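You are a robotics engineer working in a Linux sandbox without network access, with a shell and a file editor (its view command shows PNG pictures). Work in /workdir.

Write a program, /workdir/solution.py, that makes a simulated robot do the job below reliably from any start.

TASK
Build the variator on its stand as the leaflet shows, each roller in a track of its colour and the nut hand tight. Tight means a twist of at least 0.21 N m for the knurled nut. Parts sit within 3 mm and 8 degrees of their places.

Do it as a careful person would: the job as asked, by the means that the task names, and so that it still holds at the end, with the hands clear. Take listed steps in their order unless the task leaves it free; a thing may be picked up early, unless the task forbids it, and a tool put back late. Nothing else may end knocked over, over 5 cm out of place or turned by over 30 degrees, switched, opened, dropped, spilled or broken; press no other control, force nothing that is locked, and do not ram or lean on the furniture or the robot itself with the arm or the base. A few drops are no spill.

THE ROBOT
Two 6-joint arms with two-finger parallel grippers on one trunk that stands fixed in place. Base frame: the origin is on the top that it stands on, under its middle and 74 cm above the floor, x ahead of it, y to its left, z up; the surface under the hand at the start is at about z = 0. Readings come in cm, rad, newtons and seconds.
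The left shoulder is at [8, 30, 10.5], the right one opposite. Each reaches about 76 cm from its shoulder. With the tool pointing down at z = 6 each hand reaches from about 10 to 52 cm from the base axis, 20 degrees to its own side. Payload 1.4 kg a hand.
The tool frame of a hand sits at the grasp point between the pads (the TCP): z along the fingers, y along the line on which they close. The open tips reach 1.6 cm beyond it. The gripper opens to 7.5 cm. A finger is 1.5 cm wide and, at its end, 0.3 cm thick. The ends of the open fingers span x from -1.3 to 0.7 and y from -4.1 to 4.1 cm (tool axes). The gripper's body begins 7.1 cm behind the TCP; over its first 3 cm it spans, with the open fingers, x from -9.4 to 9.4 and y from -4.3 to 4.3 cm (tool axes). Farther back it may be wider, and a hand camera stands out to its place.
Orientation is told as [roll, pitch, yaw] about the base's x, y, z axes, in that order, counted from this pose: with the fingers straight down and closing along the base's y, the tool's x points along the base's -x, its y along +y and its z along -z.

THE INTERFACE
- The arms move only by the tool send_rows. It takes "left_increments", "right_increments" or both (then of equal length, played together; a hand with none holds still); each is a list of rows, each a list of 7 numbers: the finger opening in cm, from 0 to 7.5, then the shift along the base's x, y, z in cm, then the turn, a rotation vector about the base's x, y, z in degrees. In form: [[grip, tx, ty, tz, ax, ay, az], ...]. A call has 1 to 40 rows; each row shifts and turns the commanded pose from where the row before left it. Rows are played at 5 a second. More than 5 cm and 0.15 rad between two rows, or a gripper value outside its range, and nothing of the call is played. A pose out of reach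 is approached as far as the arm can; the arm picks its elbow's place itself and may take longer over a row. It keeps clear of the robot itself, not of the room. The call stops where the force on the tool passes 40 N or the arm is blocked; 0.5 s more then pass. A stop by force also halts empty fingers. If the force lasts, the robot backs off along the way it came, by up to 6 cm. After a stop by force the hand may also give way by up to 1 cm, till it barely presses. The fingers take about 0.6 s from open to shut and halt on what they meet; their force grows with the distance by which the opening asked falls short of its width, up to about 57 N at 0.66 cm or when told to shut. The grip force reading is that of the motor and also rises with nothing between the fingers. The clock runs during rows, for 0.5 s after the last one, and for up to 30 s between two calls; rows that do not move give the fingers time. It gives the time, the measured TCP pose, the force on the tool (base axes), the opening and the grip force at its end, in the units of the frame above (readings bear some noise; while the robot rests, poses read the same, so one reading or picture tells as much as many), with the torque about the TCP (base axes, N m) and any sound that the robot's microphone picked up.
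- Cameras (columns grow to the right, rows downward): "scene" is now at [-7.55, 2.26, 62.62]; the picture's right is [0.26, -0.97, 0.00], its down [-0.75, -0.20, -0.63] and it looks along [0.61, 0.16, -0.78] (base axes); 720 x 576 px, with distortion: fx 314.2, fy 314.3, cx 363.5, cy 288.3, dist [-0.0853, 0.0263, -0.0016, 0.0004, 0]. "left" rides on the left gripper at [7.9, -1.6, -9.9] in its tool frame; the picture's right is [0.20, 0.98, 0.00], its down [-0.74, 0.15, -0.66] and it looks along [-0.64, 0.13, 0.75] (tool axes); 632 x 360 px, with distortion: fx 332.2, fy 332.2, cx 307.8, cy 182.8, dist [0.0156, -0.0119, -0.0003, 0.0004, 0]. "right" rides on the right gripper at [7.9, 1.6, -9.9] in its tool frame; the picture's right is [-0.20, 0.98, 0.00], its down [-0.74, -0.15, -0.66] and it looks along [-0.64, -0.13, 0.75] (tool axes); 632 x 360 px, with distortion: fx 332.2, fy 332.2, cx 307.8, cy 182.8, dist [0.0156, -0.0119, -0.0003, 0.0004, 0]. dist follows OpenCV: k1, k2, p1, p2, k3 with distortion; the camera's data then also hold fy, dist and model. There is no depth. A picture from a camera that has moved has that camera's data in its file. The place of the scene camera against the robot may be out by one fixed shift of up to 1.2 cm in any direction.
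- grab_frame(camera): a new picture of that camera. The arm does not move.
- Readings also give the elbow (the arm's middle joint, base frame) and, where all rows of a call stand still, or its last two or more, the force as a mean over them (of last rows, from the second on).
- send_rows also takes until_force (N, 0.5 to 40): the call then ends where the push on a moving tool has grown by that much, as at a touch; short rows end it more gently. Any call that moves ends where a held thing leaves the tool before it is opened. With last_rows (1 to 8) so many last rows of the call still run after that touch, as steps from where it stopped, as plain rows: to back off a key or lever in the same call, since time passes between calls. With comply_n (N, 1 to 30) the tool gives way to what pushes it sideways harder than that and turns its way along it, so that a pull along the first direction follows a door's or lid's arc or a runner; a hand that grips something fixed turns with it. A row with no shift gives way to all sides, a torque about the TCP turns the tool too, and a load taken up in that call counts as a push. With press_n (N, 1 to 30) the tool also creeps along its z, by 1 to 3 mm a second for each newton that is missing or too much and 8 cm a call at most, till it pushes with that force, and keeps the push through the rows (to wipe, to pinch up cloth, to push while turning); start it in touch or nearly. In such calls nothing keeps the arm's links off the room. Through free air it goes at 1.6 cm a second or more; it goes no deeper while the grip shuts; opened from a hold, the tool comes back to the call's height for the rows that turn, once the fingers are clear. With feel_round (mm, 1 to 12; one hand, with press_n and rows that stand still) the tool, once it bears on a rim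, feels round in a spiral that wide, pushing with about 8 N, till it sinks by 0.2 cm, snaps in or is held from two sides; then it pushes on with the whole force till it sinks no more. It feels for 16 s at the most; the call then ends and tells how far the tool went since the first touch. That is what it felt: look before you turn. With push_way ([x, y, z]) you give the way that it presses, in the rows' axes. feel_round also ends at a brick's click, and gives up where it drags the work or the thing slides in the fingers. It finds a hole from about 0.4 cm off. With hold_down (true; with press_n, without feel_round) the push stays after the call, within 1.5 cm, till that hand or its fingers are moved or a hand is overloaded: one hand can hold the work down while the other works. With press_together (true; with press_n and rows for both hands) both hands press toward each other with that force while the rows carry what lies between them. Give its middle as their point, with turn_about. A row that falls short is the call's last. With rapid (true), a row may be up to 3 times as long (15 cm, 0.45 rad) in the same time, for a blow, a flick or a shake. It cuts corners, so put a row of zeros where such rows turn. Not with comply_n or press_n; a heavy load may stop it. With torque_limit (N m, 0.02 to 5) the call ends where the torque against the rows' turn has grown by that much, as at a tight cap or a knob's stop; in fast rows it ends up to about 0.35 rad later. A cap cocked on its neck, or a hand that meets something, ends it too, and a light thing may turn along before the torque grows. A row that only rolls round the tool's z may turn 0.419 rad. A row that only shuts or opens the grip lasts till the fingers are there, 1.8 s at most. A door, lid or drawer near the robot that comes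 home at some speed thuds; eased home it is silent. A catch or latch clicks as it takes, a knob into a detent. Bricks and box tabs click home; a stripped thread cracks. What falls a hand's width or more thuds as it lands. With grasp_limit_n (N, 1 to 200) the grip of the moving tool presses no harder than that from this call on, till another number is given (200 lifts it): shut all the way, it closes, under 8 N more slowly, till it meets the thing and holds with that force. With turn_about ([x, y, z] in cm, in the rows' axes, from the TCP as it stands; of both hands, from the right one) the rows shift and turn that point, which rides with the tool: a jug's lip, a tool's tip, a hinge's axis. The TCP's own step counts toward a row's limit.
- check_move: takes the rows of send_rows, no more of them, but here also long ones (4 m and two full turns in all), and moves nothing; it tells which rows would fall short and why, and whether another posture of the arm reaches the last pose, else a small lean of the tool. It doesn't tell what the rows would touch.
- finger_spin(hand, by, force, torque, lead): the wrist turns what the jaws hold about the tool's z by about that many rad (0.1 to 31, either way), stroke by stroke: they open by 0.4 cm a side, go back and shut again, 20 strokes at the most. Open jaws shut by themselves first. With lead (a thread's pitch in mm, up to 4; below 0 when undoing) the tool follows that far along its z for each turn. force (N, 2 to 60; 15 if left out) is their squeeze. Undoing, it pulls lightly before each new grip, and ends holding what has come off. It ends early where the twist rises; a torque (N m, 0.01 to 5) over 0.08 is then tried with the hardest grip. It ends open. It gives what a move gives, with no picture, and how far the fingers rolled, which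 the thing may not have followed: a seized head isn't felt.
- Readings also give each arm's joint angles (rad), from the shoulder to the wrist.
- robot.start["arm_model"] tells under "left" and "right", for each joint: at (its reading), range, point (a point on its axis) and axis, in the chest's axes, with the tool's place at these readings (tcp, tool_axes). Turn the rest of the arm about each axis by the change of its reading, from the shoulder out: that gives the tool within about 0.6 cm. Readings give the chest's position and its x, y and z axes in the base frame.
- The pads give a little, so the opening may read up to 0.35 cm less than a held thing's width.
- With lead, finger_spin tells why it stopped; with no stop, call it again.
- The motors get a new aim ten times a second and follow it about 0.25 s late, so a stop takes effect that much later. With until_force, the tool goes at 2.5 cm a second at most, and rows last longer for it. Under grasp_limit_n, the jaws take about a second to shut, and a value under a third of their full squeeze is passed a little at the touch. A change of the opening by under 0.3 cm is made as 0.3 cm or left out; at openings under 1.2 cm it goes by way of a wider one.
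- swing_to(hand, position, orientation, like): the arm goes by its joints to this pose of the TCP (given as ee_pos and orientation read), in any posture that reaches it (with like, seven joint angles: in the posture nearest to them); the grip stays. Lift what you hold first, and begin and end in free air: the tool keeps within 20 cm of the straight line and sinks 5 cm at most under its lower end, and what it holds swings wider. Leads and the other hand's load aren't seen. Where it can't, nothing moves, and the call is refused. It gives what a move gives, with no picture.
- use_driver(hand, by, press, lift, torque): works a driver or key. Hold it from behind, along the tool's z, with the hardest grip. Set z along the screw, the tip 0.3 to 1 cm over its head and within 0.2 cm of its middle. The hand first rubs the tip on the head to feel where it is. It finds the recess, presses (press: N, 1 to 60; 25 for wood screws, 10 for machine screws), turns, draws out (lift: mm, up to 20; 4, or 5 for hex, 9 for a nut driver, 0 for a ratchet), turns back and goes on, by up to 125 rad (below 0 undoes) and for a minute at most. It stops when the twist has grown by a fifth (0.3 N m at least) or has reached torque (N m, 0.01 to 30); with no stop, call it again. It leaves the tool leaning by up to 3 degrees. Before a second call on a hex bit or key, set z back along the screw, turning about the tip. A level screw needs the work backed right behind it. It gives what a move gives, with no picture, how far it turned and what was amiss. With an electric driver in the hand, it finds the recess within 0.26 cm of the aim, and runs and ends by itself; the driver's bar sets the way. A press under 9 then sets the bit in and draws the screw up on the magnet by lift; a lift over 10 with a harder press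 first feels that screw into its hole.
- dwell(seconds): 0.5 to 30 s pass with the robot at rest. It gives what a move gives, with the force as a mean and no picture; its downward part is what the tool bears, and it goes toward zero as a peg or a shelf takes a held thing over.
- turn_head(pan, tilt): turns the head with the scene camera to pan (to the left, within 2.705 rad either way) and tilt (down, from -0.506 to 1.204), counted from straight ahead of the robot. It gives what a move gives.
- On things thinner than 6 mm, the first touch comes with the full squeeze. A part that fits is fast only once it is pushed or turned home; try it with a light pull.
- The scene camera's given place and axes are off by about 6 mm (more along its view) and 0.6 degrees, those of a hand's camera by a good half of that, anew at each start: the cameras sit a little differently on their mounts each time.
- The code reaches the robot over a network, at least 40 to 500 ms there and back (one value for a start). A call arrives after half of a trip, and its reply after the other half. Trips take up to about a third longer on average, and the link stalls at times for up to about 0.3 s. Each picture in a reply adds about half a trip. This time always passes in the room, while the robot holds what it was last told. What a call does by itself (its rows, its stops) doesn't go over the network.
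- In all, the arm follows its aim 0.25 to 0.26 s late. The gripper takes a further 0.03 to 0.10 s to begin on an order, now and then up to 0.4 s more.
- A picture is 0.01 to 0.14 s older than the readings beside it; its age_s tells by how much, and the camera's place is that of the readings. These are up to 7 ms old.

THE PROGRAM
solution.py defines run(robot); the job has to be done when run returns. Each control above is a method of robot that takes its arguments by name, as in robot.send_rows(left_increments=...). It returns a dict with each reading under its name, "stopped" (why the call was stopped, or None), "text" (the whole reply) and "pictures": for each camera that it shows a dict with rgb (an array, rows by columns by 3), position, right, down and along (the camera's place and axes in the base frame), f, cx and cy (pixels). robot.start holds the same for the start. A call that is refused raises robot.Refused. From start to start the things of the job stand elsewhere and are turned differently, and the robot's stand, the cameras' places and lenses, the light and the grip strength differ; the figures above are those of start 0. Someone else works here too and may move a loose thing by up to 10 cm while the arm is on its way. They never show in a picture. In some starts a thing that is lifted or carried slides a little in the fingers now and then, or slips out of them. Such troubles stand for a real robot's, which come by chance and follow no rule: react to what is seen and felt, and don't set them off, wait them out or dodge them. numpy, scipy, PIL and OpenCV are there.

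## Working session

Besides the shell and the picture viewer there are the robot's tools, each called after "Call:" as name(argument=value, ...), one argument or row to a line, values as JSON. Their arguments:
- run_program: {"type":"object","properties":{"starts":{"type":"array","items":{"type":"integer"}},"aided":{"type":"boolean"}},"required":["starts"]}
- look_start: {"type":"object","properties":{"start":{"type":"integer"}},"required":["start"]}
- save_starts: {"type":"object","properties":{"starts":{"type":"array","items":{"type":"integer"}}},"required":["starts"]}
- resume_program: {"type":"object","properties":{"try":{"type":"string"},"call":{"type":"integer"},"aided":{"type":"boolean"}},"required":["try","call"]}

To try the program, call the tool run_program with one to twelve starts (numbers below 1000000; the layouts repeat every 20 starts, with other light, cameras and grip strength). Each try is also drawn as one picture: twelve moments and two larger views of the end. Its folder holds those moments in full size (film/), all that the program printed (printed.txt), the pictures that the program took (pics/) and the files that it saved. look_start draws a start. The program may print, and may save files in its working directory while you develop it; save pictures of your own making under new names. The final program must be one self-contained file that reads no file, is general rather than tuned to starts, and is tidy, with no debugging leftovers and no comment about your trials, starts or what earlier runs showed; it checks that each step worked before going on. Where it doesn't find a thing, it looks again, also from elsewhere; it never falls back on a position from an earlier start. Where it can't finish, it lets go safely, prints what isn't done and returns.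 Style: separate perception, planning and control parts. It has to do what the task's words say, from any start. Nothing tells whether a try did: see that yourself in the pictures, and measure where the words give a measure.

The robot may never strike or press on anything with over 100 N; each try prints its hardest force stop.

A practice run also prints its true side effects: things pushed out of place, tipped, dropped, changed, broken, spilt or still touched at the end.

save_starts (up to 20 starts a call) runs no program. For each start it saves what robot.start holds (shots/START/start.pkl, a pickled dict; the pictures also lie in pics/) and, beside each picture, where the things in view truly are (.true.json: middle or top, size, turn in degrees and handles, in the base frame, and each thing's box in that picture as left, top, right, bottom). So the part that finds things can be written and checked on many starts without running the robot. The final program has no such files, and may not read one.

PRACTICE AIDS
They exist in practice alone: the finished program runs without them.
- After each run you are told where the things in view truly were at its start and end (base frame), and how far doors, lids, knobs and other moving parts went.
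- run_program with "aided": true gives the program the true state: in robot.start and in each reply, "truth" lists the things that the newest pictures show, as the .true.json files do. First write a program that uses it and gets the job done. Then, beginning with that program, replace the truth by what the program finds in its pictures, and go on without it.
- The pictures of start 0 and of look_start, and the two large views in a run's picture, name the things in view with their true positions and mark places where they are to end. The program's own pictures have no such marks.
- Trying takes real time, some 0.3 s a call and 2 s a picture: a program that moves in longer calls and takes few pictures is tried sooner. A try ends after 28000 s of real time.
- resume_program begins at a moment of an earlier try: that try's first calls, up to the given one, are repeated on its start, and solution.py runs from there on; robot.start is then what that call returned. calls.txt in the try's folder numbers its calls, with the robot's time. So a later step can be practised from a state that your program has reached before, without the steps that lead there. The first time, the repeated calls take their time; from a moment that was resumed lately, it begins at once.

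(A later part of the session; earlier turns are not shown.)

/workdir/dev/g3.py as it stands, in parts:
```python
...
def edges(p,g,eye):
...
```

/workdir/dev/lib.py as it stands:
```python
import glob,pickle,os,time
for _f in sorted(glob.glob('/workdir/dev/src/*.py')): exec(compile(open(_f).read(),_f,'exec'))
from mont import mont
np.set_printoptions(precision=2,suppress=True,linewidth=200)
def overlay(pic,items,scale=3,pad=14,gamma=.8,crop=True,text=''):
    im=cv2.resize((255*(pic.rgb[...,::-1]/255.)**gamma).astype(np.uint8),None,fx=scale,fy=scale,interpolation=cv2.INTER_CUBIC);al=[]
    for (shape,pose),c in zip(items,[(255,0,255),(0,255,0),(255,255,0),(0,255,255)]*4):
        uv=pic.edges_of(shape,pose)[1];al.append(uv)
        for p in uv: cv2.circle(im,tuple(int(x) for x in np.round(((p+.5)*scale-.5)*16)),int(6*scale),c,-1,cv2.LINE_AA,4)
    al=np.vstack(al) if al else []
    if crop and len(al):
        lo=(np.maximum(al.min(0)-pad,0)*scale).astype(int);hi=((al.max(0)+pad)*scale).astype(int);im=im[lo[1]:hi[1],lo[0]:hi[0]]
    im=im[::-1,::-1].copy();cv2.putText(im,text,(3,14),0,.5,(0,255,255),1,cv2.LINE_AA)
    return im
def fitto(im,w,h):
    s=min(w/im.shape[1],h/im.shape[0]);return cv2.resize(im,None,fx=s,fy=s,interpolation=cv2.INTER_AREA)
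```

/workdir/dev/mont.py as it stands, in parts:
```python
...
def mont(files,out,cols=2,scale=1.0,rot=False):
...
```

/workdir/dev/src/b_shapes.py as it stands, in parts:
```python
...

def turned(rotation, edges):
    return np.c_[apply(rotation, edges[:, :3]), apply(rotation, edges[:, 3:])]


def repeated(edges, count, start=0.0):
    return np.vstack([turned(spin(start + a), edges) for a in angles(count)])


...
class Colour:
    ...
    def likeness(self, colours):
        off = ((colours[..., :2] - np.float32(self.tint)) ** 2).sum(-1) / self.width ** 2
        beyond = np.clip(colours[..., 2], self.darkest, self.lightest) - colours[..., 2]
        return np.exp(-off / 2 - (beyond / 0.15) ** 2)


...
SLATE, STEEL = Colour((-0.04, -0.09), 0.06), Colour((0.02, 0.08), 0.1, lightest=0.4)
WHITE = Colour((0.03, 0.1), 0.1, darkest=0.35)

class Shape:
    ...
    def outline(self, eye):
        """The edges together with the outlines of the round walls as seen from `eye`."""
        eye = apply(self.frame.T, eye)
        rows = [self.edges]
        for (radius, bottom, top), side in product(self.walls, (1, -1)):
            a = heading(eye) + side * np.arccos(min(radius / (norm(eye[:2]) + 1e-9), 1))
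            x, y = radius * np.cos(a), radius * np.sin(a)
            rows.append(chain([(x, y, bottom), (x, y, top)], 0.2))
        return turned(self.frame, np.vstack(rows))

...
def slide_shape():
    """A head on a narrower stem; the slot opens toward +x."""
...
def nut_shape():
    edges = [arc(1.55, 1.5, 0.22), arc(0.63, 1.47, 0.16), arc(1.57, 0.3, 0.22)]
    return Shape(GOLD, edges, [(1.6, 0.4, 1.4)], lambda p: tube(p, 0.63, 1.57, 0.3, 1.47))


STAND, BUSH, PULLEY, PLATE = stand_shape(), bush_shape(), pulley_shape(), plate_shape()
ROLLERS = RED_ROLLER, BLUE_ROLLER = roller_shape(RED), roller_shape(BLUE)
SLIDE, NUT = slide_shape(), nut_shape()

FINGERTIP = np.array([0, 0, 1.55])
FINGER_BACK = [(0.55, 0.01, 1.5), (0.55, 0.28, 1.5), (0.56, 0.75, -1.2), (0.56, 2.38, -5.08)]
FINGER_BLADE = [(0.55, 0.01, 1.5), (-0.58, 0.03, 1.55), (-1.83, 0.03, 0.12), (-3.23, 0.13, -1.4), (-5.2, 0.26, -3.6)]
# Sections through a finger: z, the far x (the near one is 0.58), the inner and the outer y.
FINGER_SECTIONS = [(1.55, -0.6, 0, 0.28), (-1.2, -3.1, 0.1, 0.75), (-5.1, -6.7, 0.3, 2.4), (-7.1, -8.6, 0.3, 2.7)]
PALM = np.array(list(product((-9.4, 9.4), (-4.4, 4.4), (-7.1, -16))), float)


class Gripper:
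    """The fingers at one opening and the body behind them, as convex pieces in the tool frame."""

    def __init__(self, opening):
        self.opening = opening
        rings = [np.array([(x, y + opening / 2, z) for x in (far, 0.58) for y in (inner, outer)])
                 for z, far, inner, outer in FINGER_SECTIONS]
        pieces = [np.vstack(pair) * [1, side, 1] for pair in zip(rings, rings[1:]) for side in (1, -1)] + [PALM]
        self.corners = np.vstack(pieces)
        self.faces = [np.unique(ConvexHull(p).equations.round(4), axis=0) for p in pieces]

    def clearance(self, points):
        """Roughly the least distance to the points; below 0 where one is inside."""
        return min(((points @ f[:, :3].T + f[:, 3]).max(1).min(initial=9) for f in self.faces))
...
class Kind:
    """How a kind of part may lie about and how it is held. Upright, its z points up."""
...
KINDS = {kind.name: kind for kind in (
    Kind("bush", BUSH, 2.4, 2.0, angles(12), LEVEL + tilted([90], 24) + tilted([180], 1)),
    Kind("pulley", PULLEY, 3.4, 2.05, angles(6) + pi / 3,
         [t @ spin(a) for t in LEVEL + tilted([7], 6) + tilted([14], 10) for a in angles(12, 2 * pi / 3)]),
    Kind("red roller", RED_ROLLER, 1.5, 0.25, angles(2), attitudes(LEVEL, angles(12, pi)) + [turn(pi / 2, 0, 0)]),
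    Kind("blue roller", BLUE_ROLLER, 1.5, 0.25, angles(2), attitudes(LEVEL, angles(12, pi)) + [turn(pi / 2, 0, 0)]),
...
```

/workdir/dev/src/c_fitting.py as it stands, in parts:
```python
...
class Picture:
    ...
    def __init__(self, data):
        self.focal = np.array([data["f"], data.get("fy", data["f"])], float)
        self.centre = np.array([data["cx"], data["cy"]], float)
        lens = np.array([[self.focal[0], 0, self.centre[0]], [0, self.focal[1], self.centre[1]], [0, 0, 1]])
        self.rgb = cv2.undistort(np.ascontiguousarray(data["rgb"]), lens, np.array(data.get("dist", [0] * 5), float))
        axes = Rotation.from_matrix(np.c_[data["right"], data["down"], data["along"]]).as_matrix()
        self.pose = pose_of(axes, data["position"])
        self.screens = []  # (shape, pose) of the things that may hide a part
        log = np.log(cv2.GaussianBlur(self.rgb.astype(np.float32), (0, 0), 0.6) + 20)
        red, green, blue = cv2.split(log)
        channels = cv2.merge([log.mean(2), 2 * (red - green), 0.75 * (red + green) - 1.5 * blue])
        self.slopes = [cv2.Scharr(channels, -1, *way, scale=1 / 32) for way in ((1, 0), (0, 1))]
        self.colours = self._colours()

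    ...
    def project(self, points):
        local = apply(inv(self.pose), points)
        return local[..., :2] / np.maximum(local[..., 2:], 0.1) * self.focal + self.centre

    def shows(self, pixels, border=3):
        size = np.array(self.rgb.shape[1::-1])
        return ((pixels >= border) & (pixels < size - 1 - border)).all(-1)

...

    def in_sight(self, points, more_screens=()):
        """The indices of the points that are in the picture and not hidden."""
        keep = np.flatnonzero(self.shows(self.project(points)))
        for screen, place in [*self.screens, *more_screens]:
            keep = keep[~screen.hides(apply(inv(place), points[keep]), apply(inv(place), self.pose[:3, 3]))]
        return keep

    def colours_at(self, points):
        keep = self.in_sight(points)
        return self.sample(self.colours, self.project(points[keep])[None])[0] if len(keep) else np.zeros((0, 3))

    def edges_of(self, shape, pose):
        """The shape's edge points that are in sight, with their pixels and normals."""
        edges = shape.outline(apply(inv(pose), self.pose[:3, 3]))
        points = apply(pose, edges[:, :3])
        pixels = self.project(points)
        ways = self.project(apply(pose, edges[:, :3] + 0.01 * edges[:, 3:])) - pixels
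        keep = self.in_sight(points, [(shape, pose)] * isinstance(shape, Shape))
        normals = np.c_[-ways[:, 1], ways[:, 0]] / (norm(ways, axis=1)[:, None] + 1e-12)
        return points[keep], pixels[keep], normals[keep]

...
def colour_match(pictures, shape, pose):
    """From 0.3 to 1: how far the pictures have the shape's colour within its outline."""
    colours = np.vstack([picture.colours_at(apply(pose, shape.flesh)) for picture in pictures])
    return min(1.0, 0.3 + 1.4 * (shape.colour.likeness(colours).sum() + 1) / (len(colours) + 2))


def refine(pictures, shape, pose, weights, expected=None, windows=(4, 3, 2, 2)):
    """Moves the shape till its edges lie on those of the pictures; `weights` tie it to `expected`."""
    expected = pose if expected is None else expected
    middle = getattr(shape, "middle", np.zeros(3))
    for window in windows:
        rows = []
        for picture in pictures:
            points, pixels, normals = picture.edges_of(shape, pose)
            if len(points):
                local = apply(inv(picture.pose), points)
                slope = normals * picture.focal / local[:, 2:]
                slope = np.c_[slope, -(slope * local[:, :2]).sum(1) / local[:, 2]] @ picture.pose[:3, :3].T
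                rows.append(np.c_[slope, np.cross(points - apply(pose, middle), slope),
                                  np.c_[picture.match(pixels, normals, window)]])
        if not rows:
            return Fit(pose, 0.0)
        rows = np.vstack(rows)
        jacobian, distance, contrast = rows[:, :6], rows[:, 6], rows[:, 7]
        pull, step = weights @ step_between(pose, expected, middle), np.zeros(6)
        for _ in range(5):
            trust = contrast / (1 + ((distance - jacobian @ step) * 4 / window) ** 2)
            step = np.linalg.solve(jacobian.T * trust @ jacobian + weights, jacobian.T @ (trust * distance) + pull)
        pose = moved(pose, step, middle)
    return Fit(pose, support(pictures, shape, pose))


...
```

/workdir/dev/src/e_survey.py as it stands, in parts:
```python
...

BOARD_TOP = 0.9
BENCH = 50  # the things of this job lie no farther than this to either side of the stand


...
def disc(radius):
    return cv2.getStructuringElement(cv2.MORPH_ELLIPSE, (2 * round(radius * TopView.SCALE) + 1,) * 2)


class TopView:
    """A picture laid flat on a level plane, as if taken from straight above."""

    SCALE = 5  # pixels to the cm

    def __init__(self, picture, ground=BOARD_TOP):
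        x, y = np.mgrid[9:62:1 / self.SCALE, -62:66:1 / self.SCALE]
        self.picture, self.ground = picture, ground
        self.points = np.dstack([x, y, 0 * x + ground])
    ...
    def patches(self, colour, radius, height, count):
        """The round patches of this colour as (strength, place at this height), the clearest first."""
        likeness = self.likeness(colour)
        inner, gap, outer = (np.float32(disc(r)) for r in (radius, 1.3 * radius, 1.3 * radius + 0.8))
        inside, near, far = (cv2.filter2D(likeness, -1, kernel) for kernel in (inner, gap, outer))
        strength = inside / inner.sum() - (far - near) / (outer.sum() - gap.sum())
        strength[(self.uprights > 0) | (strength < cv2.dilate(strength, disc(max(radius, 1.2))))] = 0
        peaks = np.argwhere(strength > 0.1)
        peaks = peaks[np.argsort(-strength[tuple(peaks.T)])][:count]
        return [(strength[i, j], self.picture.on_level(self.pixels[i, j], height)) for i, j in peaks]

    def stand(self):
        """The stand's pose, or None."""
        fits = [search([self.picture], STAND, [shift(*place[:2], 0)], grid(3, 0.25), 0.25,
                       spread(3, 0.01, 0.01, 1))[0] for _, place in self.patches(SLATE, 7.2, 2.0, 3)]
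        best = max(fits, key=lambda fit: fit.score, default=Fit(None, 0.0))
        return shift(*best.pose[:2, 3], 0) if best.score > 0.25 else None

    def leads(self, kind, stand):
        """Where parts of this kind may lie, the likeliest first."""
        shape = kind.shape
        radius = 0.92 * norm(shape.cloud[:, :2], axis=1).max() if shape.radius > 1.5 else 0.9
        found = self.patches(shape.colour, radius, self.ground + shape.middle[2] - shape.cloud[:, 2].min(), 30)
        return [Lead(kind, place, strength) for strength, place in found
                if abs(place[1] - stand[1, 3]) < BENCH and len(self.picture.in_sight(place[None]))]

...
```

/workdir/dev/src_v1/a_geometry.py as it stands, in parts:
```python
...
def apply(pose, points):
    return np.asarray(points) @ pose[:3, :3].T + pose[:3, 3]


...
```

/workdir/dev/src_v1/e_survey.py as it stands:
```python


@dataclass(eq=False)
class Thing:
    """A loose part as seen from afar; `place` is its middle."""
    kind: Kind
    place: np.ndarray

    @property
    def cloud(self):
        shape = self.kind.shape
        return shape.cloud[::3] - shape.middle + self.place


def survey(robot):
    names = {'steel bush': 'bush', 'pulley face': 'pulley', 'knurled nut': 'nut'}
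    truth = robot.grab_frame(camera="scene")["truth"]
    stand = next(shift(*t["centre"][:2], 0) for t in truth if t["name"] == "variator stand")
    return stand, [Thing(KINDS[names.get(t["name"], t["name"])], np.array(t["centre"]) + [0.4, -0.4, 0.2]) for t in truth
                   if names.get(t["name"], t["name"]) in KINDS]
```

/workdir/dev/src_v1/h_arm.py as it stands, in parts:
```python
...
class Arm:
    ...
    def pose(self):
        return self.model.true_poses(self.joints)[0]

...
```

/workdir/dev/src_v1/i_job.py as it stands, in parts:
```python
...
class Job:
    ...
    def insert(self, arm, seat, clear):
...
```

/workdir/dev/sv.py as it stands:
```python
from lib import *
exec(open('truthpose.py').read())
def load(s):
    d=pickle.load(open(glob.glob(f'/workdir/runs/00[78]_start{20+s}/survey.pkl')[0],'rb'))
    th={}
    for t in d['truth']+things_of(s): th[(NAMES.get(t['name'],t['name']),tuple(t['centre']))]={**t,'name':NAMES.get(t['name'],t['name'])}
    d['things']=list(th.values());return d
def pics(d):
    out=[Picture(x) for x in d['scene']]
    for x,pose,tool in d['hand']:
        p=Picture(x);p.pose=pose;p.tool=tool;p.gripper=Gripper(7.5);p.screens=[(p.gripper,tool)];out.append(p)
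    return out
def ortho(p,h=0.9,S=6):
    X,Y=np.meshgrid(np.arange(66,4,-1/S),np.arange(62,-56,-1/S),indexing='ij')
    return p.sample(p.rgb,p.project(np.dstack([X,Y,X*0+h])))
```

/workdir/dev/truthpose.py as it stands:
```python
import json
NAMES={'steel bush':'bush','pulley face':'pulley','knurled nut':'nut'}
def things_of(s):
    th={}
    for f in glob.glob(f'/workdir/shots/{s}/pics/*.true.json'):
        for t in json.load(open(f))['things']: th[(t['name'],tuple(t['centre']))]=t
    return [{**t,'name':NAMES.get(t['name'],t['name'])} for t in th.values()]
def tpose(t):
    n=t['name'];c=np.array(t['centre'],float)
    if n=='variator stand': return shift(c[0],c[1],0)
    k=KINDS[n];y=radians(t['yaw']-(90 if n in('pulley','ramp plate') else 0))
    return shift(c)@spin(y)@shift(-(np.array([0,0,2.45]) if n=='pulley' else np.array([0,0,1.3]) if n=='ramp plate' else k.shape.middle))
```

View /workdir/runs/006_start13/film.png

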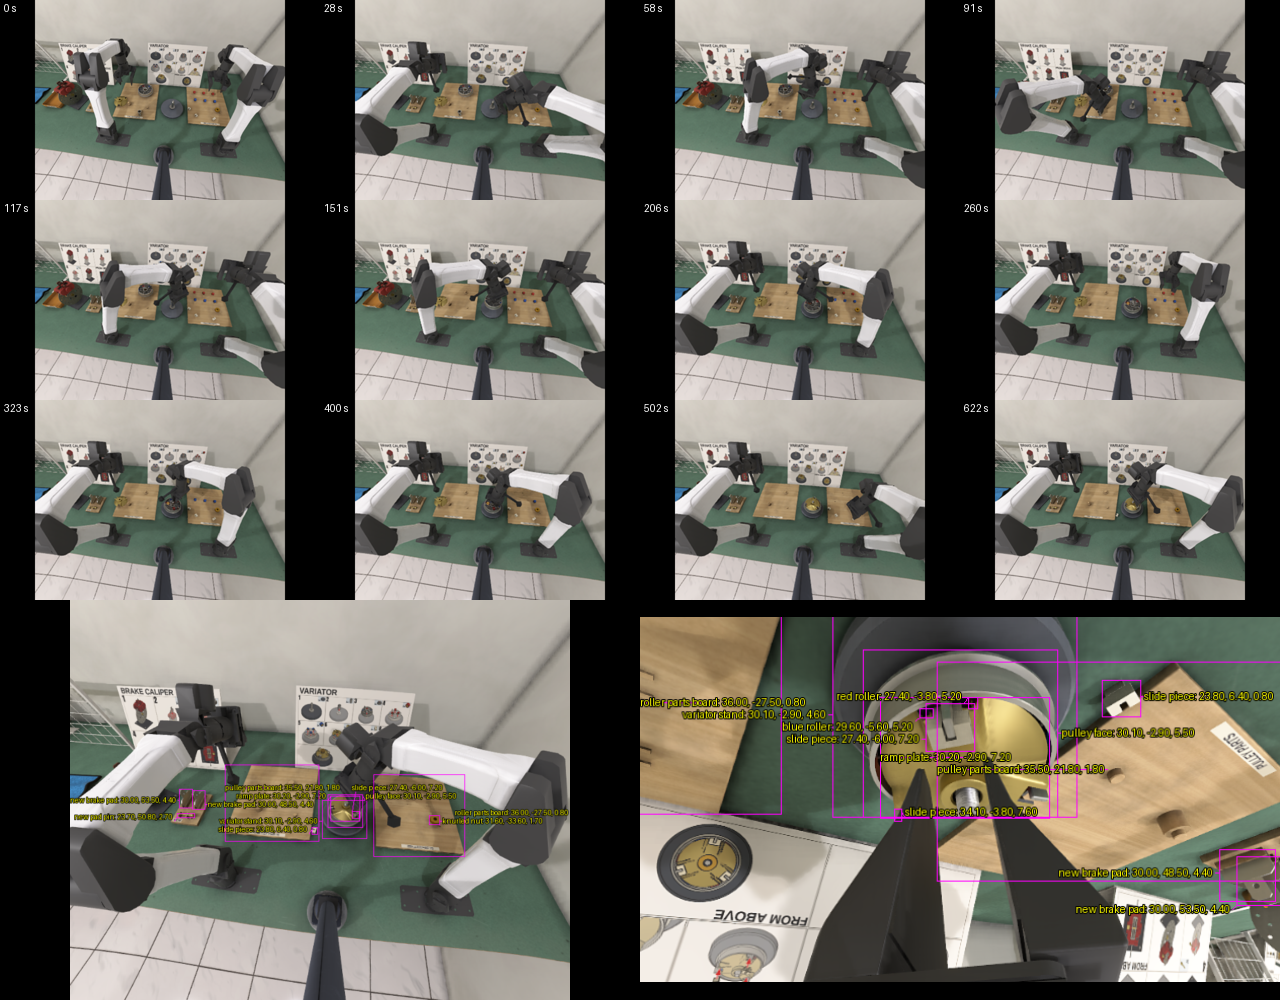

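```bash
cd /workdir/dev; cat > t5.py <<'E'
from sv import *
import sys
KN=sys.argv[1].split(',') if len(sys.argv)>1 else list(KINDS)
R={};crops=[]
for s in range(20):
    d=load(s);T=d['things'];S=tpose([t for t in T if t['name']=='variator stand'][0]);P=pics(d)
    st=TopView(P[0]).stand();off=st[:3,3]-S[:3,3];up=None
    for i in (0,3,4,5,6,7,8):
        if i>=len(P): continue
        p=P[i];p.screens=p.screens+[(STAND,st)];v=TopView(p)
        if i==0: up=v.uprights
        else: v.uprights=up
        for k in [KINDS[n] for n in KN]:
            L=v.leads(k,st);tr=[np.array(t['centre'])+off for t in T if t['name']==k.name]
            ok=[min(norm((l.place-c)[:2]) for c in tr)<3 for l in L]
            for c in tr:
                if not len(p.in_sight(c[None])) or not p.shows(p.project(c),25) or (i and norm(c-p.pose[:3,3])>40): continue
                dd=[norm((l.place-c)[:2]) for l in L];j=int(np.argmin(dd)) if L else 0
                hit=bool(L) and dd[j]<3
                R.setdefault((k.name,'scene' if i==0 else 'hand'),[]).append((j-sum(ok[:j]) if hit else 30,dd[j] if hit else 0,s))
                if hit and j-sum(ok[:j])>1 and len(crops)<400:
                    for l in [L[j]]+[l for l,o in zip(L,ok) if not o][:2]:
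                        u=p.project(l.place);w=int(3*p.focal[0]/norm(l.place-p.pose[:3,3]))
                        crops.append(cv2.resize(cv2.getRectSubPix(p.rgb[...,::-1].copy(),(2*w,2*w),tuple(map(float,u))),(80,80),interpolation=cv2.INTER_CUBIC))
for k,w in R.items():
    w=np.array(w);print(k,len(w),'false ahead: mean %.1f'%w[:,0].mean(),'n>0',(w[:,0]>0).sum(),'n>3',(w[:,0]>3).sum(),'miss',w[w[:,0]==30,2].astype(int),'err',np.percentile(w[:,1],[50,90,100]))
if crops: mont(crops[:162],'../tmp/m.png',18)
E
time python t5.py
```

```text
('bush', 'scene') 20 false ahead: mean 0.8 n>0 8 n>3 2 miss [] err [1.42 1.85 1.87]
('pulley', 'scene') 20 false ahead: mean 0.0 n>0 0 n>3 0 miss [] err [0.85 1.5  2.62]
('red roller', 'scene') 60 false ahead: mean 0.0 n>0 0 n>3 0 miss [] err [0.39 0.69 1.16]
('blue roller', 'scene') 60 false ahead: mean 0.0 n>0 0 n>3 0 miss [] err [0.37 0.71 1.02]
('ramp plate', 'scene') 20 false ahead: mean 0.0 n>0 0 n>3 0 miss [] err [0.53 1.21 1.81]
('slide piece', 'scene') 60 false ahead: mean 1.4 n>0 21 n>3 11 miss [] err [0.47 0.85 1.17]
('nut', 'scene') 20 false ahead: mean 0.0 n>0 0 n>3 0 miss [] err [0.53 0.86 1.26]
('red roller', 'hand') 76 false ahead: mean 0.0 n>0 3 n>3 0 miss [] err [0.75 1.29 1.71]
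('blue roller', 'hand') 124 false ahead: mean 0.0 n>0 1 n>3 0 miss [] err [0.65 1.09 1.46]
('slide piece', 'hand') 88 false ahead: mean 0.6 n>0 22 n>3 4 miss [] err [0.75 1.19 1.45]
('nut', 'hand') 17 false ahead: mean 0.0 n>0 0 n>3 0 miss [] err [0.77 1.29 1.72]
('pulley', 'hand') 25 false ahead: mean 5.0 n>0 8 n>3 4 miss [12 13 13 15] err [0.67 1.7  2.77]
('bush', 'hand') 13 false ahead: mean 4.0 n>0 12 n>3 5 miss [] err [1.01 1.48 1.54]
('ramp plate', 'hand') 14 false ahead: mean 0.0 n>0 0 n>3 0 miss [] err [1.   1.47 2.15]
real	1m5.405s
user	1m5.366s
sys	0m0.909s
```

View /workdir/tmp/m.png

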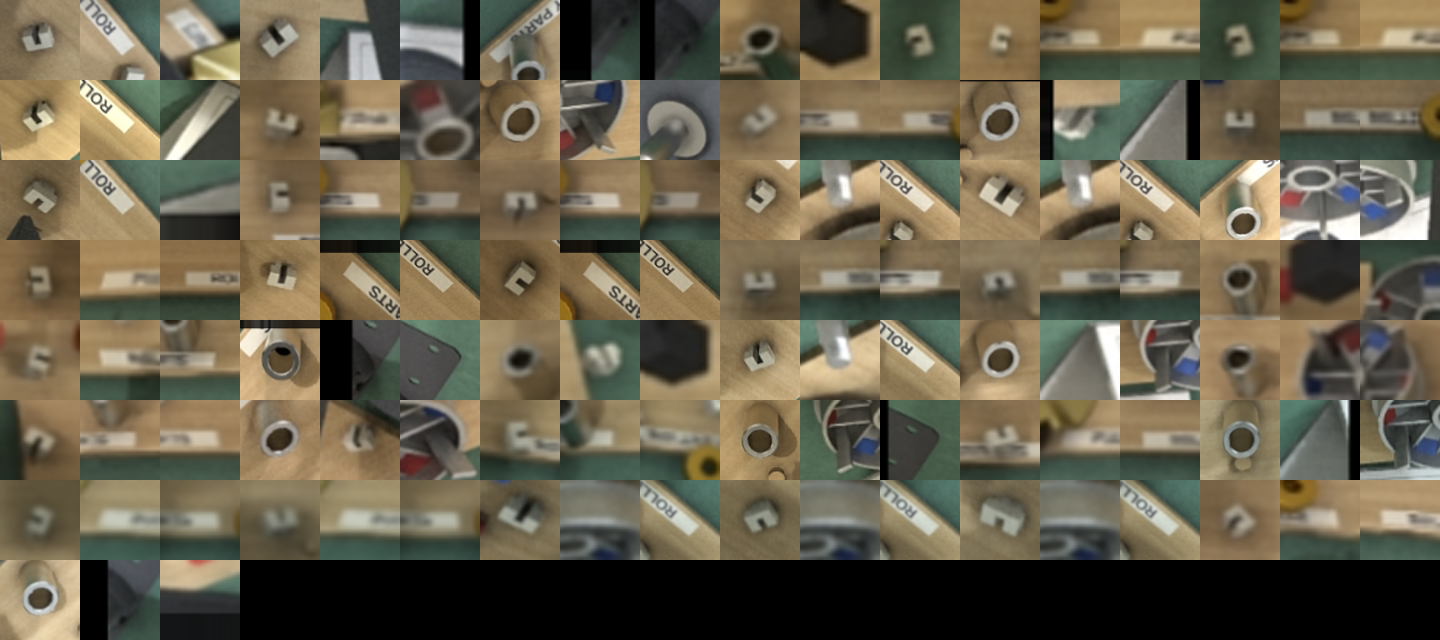

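```bash
cd /workdir/dev; python - <<'E'
import re
p='src/e_survey.py';s=open(p).read()
a=s.index("        likeness = self.likeness(colour)\n        inner");b=s.index("        strength[(self.uprights")
s=s[:a]+'''        kernel = np.float32(disc(radius))
        inside = cv2.filter2D(self.likeness(colour), -1, kernel / kernel.sum())
        ring = disc(2 * radius + 0.2)
        strength = inside - ISO * cv2.dilate(inside, ring - cv2.erode(ring, None, borderValue=0))
'''+s[b:]
s=s.replace("BOARD_TOP = 0.9\n","BOARD_TOP = 0.9\nISO = float(os.environ.get('ISO', 1))\n")
open(p,'w').write(s)
p='src/b_shapes.py';s=open(p).read()
s=s.replace("darkest=0.35)","darkest=float(os.environ.get('DK', 0.35)))")
open(p,'w').write(s)
E
(ISO=1 DK=0.35 python t5.py "slide piece,bush,pulley" > /tmp/a1 & ISO=1 DK=0.1 python t5.py "slide piece,nut,ramp plate" > /tmp/a2; wait); cat /tmp/a1; echo; cat /tmp/a2;(ISO=.7 DK=0.1 python t5.py "slide piece,bush,pulley" > /tmp/a1 & ISO=1 DK=-0.2 python t5.py "slide piece,red roller" > /tmp/a2; wait); echo; cat /tmp/a1; echo; cat /tmp/a2
```

```text
('slide piece', 'scene') 60 false ahead: mean 0.8 n>0 5 n>3 2 miss [15] err [0.46 0.85 2.84]
('bush', 'scene') 20 false ahead: mean 1.0 n>0 8 n>3 2 miss [] err [1.44 1.85 1.99]
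('pulley', 'scene') 20 false ahead: mean 1.9 n>0 7 n>3 1 miss [1] err [1.49 2.01 2.24]
('slide piece', 'hand') 88 false ahead: mean 0.0 n>0 2 n>3 0 miss [] err [0.72 1.2  1.36]
('pulley', 'hand') 25 false ahead: mean 20.5 n>0 19 n>3 17 miss [ 0  0  2  3  4  4 10 10 11 12 12 13 13 15 17 18 19] err [0.   0.83 1.39]
('bush', 'hand') 13 false ahead: mean 0.6 n>0 5 n>3 0 miss [] err [0.96 1.29 1.54]

('slide piece', 'scene') 60 false ahead: mean 0.7 n>0 6 n>3 2 miss [15] err [0.44 0.79 1.12]
('nut', 'scene') 20 false ahead: mean 0.0 n>0 0 n>3 0 miss [] err [0.5  0.83 1.26]
('ramp plate', 'scene') 20 false ahead: mean 0.0 n>0 0 n>3 0 miss [] err [0.63 1.21 1.81]
('slide piece', 'hand') 88 false ahead: mean 0.1 n>0 5 n>3 1 miss [] err [0.75 1.2  1.29]
('nut', 'hand') 17 false ahead: mean 0.0 n>0 0 n>3 0 miss [] err [0.77 1.32 1.72]
('ramp plate', 'hand') 14 false ahead: mean 0.0 n>0 0 n>3 0 miss [] err [1.   1.47 2.15]

('slide piece', 'scene') 60 false ahead: mean 0.2 n>0 5 n>3 1 miss [] err [0.47 0.8  1.17]
('bush', 'scene') 20 false ahead: mean 1.4 n>0 7 n>3 3 miss [] err [1.44 1.86 2.21]
('pulley', 'scene') 20 false ahead: mean 0.1 n>0 3 n>3 0 miss [] err [1.49 1.92 2.24]
('slide piece', 'hand') 88 false ahead: mean 0.1 n>0 6 n>3 0 miss [] err [0.75 1.2  1.29]
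('pulley', 'hand') 25 false ahead: mean 10.8 n>0 9 n>3 9 miss [ 3 11 12 13 13 15 17 18 19] err [0.44 1.12 1.63]
('bush', 'hand') 13 false ahead: mean 5.8 n>0 7 n>3 4 miss [ 8 13] err [0.96 1.29 1.54]

('slide piece', 'scene') 60 false ahead: mean 0.6 n>0 4 n>3 2 miss [15] err [0.45 0.79 1.12]
('red roller', 'scene') 60 false ahead: mean 0.0 n>0 0 n>3 0 miss [] err [0.38 0.69 1.17]
('slide piece', 'hand') 88 false ahead: mean 0.4 n>0 3 n>3 1 miss [17] err [0.73 1.19 1.28]
('red roller', 'hand') 76 false ahead: mean 0.1 n>0 5 n>3 0 miss [] err [0.74 1.13 1.33]
```

```bash
cd /workdir/dev; sed -i 's/ring = disc(2 \* radius + 0.2)/ring = disc(radius + 1.1)/' src/e_survey.py; (ISO=.7 DK=0.25 python t5.py "slide piece,bush,pulley" > /tmp/a1 & ISO=.5 DK=0.25 python t5.py "slide piece,bush,pulley" > /tmp/a2; wait); cat /tmp/a1; echo; cat /tmp/a2
```

```text
('slide piece', 'scene') 60 false ahead: mean 0.3 n>0 6 n>3 1 miss [] err [0.46 0.85 1.25]
('bush', 'scene') 20 false ahead: mean 1.6 n>0 7 n>3 4 miss [] err [1.44 1.86 2.21]
('pulley', 'scene') 20 false ahead: mean 0.1 n>0 1 n>3 0 miss [] err [1.28 2.12 2.83]
('slide piece', 'hand') 88 false ahead: mean 0.1 n>0 8 n>3 0 miss [] err [0.74 1.2  1.32]
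('pulley', 'hand') 25 false ahead: mean 11.0 n>0 13 n>3 9 miss [ 3 10 11 12 13 13 15 17 18] err [0.38 1.22 1.63]
('bush', 'hand') 13 false ahead: mean 6.5 n>0 9 n>3 5 miss [ 8 13] err [0.93 1.29 1.54]

('slide piece', 'scene') 60 false ahead: mean 0.7 n>0 8 n>3 3 miss [] err [0.46 0.8  1.17]
('bush', 'scene') 20 false ahead: mean 8.6 n>0 17 n>3 13 miss [11] err [1.36 1.85 1.87]
('pulley', 'scene') 20 false ahead: mean 0.1 n>0 1 n>3 0 miss [] err [1.33 2.11 2.64]
('slide piece', 'hand') 88 false ahead: mean 0.2 n>0 11 n>3 1 miss [] err [0.74 1.2  1.36]
('pulley', 'hand') 25 false ahead: mean 10.8 n>0 9 n>3 9 miss [ 3 10 11 12 13 13 15 17 18] err [0.38 1.   1.63]
('bush', 'hand') 13 false ahead: mean 24.0 n>0 13 n>3 12 miss [ 1  3  4  8 11 12 13 14 16 17] err [0.   0.75 1.01]
```

```bash
cd /workdir/dev; python - <<'E'
p='src/b_shapes.py';s=open(p).read()
s=s.replace("darkest=float(os.environ.get('DK', 0.35)))","darkest=0.25)")
s=s.replace('''SLIDE, NUT = slide_shape(), nut_shape()

''','''SLIDE, NUT = slide_shape(), nut_shape()


class Assembly:
    """The stand and the parts on it as one shape; `pieces` are (shape, pose in the stand's frame)."""

    middle = np.array([0.0, 0.0, 5.0])

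    def __init__(self, pieces):
        self.pieces = pieces
        self.cloud = np.vstack([apply(pose, shape.cloud) for shape, pose in pieces])

    def outline(self, eye):
        return np.vstack([turned_and_shifted(pose, shape.outline(apply(inv(pose), eye))) for shape, pose in self.pieces])

    def hides(self, points, eye):
        hidden = np.zeros(len(points), bool)
        for shape, pose in self.pieces[::-1]:
            hidden[~hidden] = shape.hides(apply(inv(pose), points[~hidden]), apply(inv(pose), eye))
        return hidden


''')
s=s.replace('''def turned(rotation, edges):
    return np.c_[apply(rotation, edges[:, :3]), apply(rotation, edges[:, 3:])]
''','''def placed(pose, edges):
    return np.c_[apply(pose, edges[:, :3]), edges[:, 3:] @ pose[:3, :3].T]
''').replace("turned_and_shifted(","placed(").replace("turned(spin","placed(spin").replace("turned(self.frame","placed(self.frame")
s=s.replace("PALM = np.array(list(product((-9.4, 9.4), (-4.4, 4.4), (-7.1, -16))), float)",
"PALM = np.array([*product((-9.4, 9.4), (-4.4, 4.4), (-7.1, -16)), *product([11.5], (-3.5, 3.5), (-9.5, -13))])")
s=s.replace('''    """The fingers at one opening and the body behind them, as convex pieces in the tool frame."""

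''','''    """The fingers at one opening and the body behind them, as convex pieces in the tool frame."""

    middle = np.zeros(3)

''')
s=s.replace('Kind("bush", BUSH, 2.4, 2.0,','Kind("bush", BUSH, 2.4, 2.6,')
open(p,'w').write(s)

p='src/c_fitting.py';s=open(p).read()
s=s.replace('''    def in_sight(self, points, more_screens=()):
        """The indices of the points that are in the picture and not hidden."""
        keep = np.flatnonzero(self.shows(self.project(points)))
        for screen, place in [*self.screens, *more_screens]:
''','''    def in_sight(self, points, screens=None):
        """The indices of the points that are in the picture and not hidden."""
        keep = np.flatnonzero(self.shows(self.project(points)))
        for screen, place in (screens or self.screens).items():
''').replace("self.screens = []  # (shape, pose) of the things that may hide a part","self.screens = {}  # the poses of the shapes that may hide a part")
s=s.replace('''    def colours_at(self, points):
        keep = self.in_sight(points)
''','''    def colours_of(self, shape, pose):
        """The colours that lie within the shape's outline."""
        points = apply(pose, shape.flesh)
        keep = self.in_sight(points, {screen: place for screen, place in self.screens.items() if screen is not shape})
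''').replace("(screens or self.screens).items()","(self.screens if screens is None else screens).items()")
s=s.replace("keep = self.in_sight(points, [(shape, pose)] * isinstance(shape, Shape))","keep = self.in_sight(points, {} if isinstance(shape, Gripper) else {**self.screens, shape: pose})")
s=s.replace("picture.colours_at(apply(pose, shape.flesh))","picture.colours_of(shape, pose)")
s=s.replace('''    middle = getattr(shape, "middle", np.zeros(3))
''','''    middle = shape.middle
''')
open(p,'w').write(s)

p='src/e_survey.py';s=open(p).read()
s=s.replace("ISO = float(os.environ.get('ISO', 1))\n","")
a=s.index("        kernel = np.float32(disc(radius))");b=s.index("        strength[(self.uprights")
s=s[:a]+'''        likeness = self.likeness(colour)
        inside = cv2.filter2D(likeness, -1, disc(radius) / disc(radius).sum())
        if radius < 2:
            strength = inside - 0.85 * cv2.dilate(inside, ring(2 * radius + 0.2))
        else:
            strength = inside - cv2.filter2D(likeness, -1, ring(1.4 * radius) / ring(1.4 * radius).sum())
'''+s[b:]
s=s.replace('''class TopView:''','''def ring(radius):
    return disc(radius) - cv2.erode(disc(radius), None, borderValue=0)


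class TopView:''')
open(p,'w').write(s)
E
sed -i 's/p.screens=\[(p.gripper,tool)\]/p.screens={p.gripper:tool}/' sv.py; sed -i 's/p.screens=p.screens+\[(STAND,st)\]/p.screens[STAND]=st/' t5.py; python t5.py "slide piece,bush,pulley,ramp plate"; python - <<'E'
import sys;sys.path.insert(0,'/workdir/dev')
import os;os.chdir('/workdir/dev')
exec(open('lib.py').read());exec(open('truthpose.py').read())
for s in (6,12,15,8):
    for t in things_of(s):
        if t['name'] in('slide piece','nut'): print(s,{k:v for k,v in t.items() if k not in('box','handles')})
E
```

```text
('slide piece', 'scene') 60 false ahead: mean 0.3 n>0 5 n>3 1 miss [] err [0.47 0.85 1.25]
('bush', 'scene') 20 false ahead: mean 0.9 n>0 7 n>3 1 miss [] err [1.44 1.85 1.99]
('pulley', 'scene') 20 false ahead: mean 0.0 n>0 0 n>3 0 miss [] err [0.77 1.28 2.62]
('ramp plate', 'scene') 20 false ahead: mean 0.0 n>0 0 n>3 0 miss [] err [0.53 1.21 1.81]
('slide piece', 'hand') 88 false ahead: mean 0.1 n>0 8 n>3 0 miss [] err [0.74 1.19 1.32]
('pulley', 'hand') 25 false ahead: mean 2.6 n>0 6 n>3 2 miss [13 13] err [1.17 1.8  2.77]
('bush', 'hand') 13 false ahead: mean 0.8 n>0 6 n>3 1 miss [] err [0.96 1.29 1.54]
('ramp plate', 'hand') 14 false ahead: mean 0.0 n>0 0 n>3 0 miss [] err [1.01 1.47 2.15]
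6 {'name': 'slide piece', 'centre': [39.1, -27.1, 1.7], 'size': [1.2, 1.9, 1.5], 'yaw': -11.0, 'tilt': 0, 'foot_top_z': [0.9, 2.4]}
6 {'name': 'slide piece', 'centre': [30.3, -34.5, 0.8], 'size': [1.2, 1.9, 1.5], 'yaw': -136.0, 'tilt': 0, 'foot_top_z': [0.0, 1.5]}
6 {'name': 'slide piece', 'centre': [18.5, -24.8, 0.6], 'size': [1.2, 1.9, 1.5], 'yaw': -173.0, 'tilt': 90, 'foot_top_z': [0.0, 1.2]}
6 {'name': 'nut', 'centre': [23.6, -18.9, 1.7], 'size': [3.2, 3.2, 1.5], 'yaw': -57.0, 'tilt': 0, 'foot_top_z': [0.9, 2.4]}
12 {'name': 'slide piece', 'centre': [35.2, -33.0, 0.6], 'size': [1.2, 1.9, 1.5], 'yaw': 11.0, 'tilt': 90, 'foot_top_z': [0.0, 1.2]}
12 {'name': 'slide piece', 'centre': [25.5, -9.1, 1.7], 'size': [1.2, 1.9, 1.5], 'yaw': -115.0, 'tilt': 0, 'foot_top_z': [0.9, 2.4]}
12 {'name': 'slide piece', 'centre': [24.1, -23.9, 1.7], 'size': [1.2, 1.9, 1.5], 'yaw': 96.0, 'tilt': 0, 'foot_top_z': [0.9, 2.4]}
12 {'name': 'nut', 'centre': [25.7, -17.0, 1.7], 'size': [3.2, 3.2, 1.5], 'yaw': 104.0, 'tilt': 0, 'foot_top_z': [0.9, 2.4]}
15 {'name': 'slide piece', 'centre': [19.2, -7.3, 1.0], 'size': [1.2, 1.9, 1.5], 'yaw': -133.0, 'tilt': 90, 'foot_top_z': [0.0, 1.9]}
15 {'name': 'slide piece', 'centre': [20.3, -17.3, 1.7], 'size': [1.2, 1.9, 1.5], 'yaw': -85.0, 'tilt': 0, 'foot_top_z': [0.9, 2.4]}
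15 {'name': 'slide piece', 'centre': [22.5, -23.6, 1.7], 'size': [1.2, 1.9, 1.5], 'yaw': -83.0, 'tilt': 0, 'foot_top_z': [0.9, 2.4]}
15 {'name': 'nut', 'centre': [17.6, -22.4, 1.0], 'size': [3.2, 3.2, 1.5], 'yaw': 49.0, 'tilt': 13, 'foot_top_z': [-0.3, 2.2]}
8 {'name': 'slide piece', 'centre': [22.1, -16.0, 1.7], 'size': [1.2, 1.9, 1.5], 'yaw': 25.0, 'tilt': 0, 'foot_top_z': [0.9, 2.4]}
8 {'name': 'slide piece', 'centre': [21.3, -20.5, 1.7], 'size': [1.2, 1.9, 1.5], 'yaw': -177.0, 'tilt': 0, 'foot_top_z': [0.9, 2.4]}
8 {'name': 'slide piece', 'centre': [20.8, -37.7, 1.7], 'size': [1.2, 1.9, 1.5], 'yaw': -51.0, 'tilt': 0, 'foot_top_z': [0.9, 2.4]}
8 {'name': 'nut', 'centre': [19.8, -27.3, 1.3], 'size': [3.2, 3.2, 1.5], 'yaw': -42.0, 'tilt': 44, 'foot_top_z': [-0.8, 3.4]}
```

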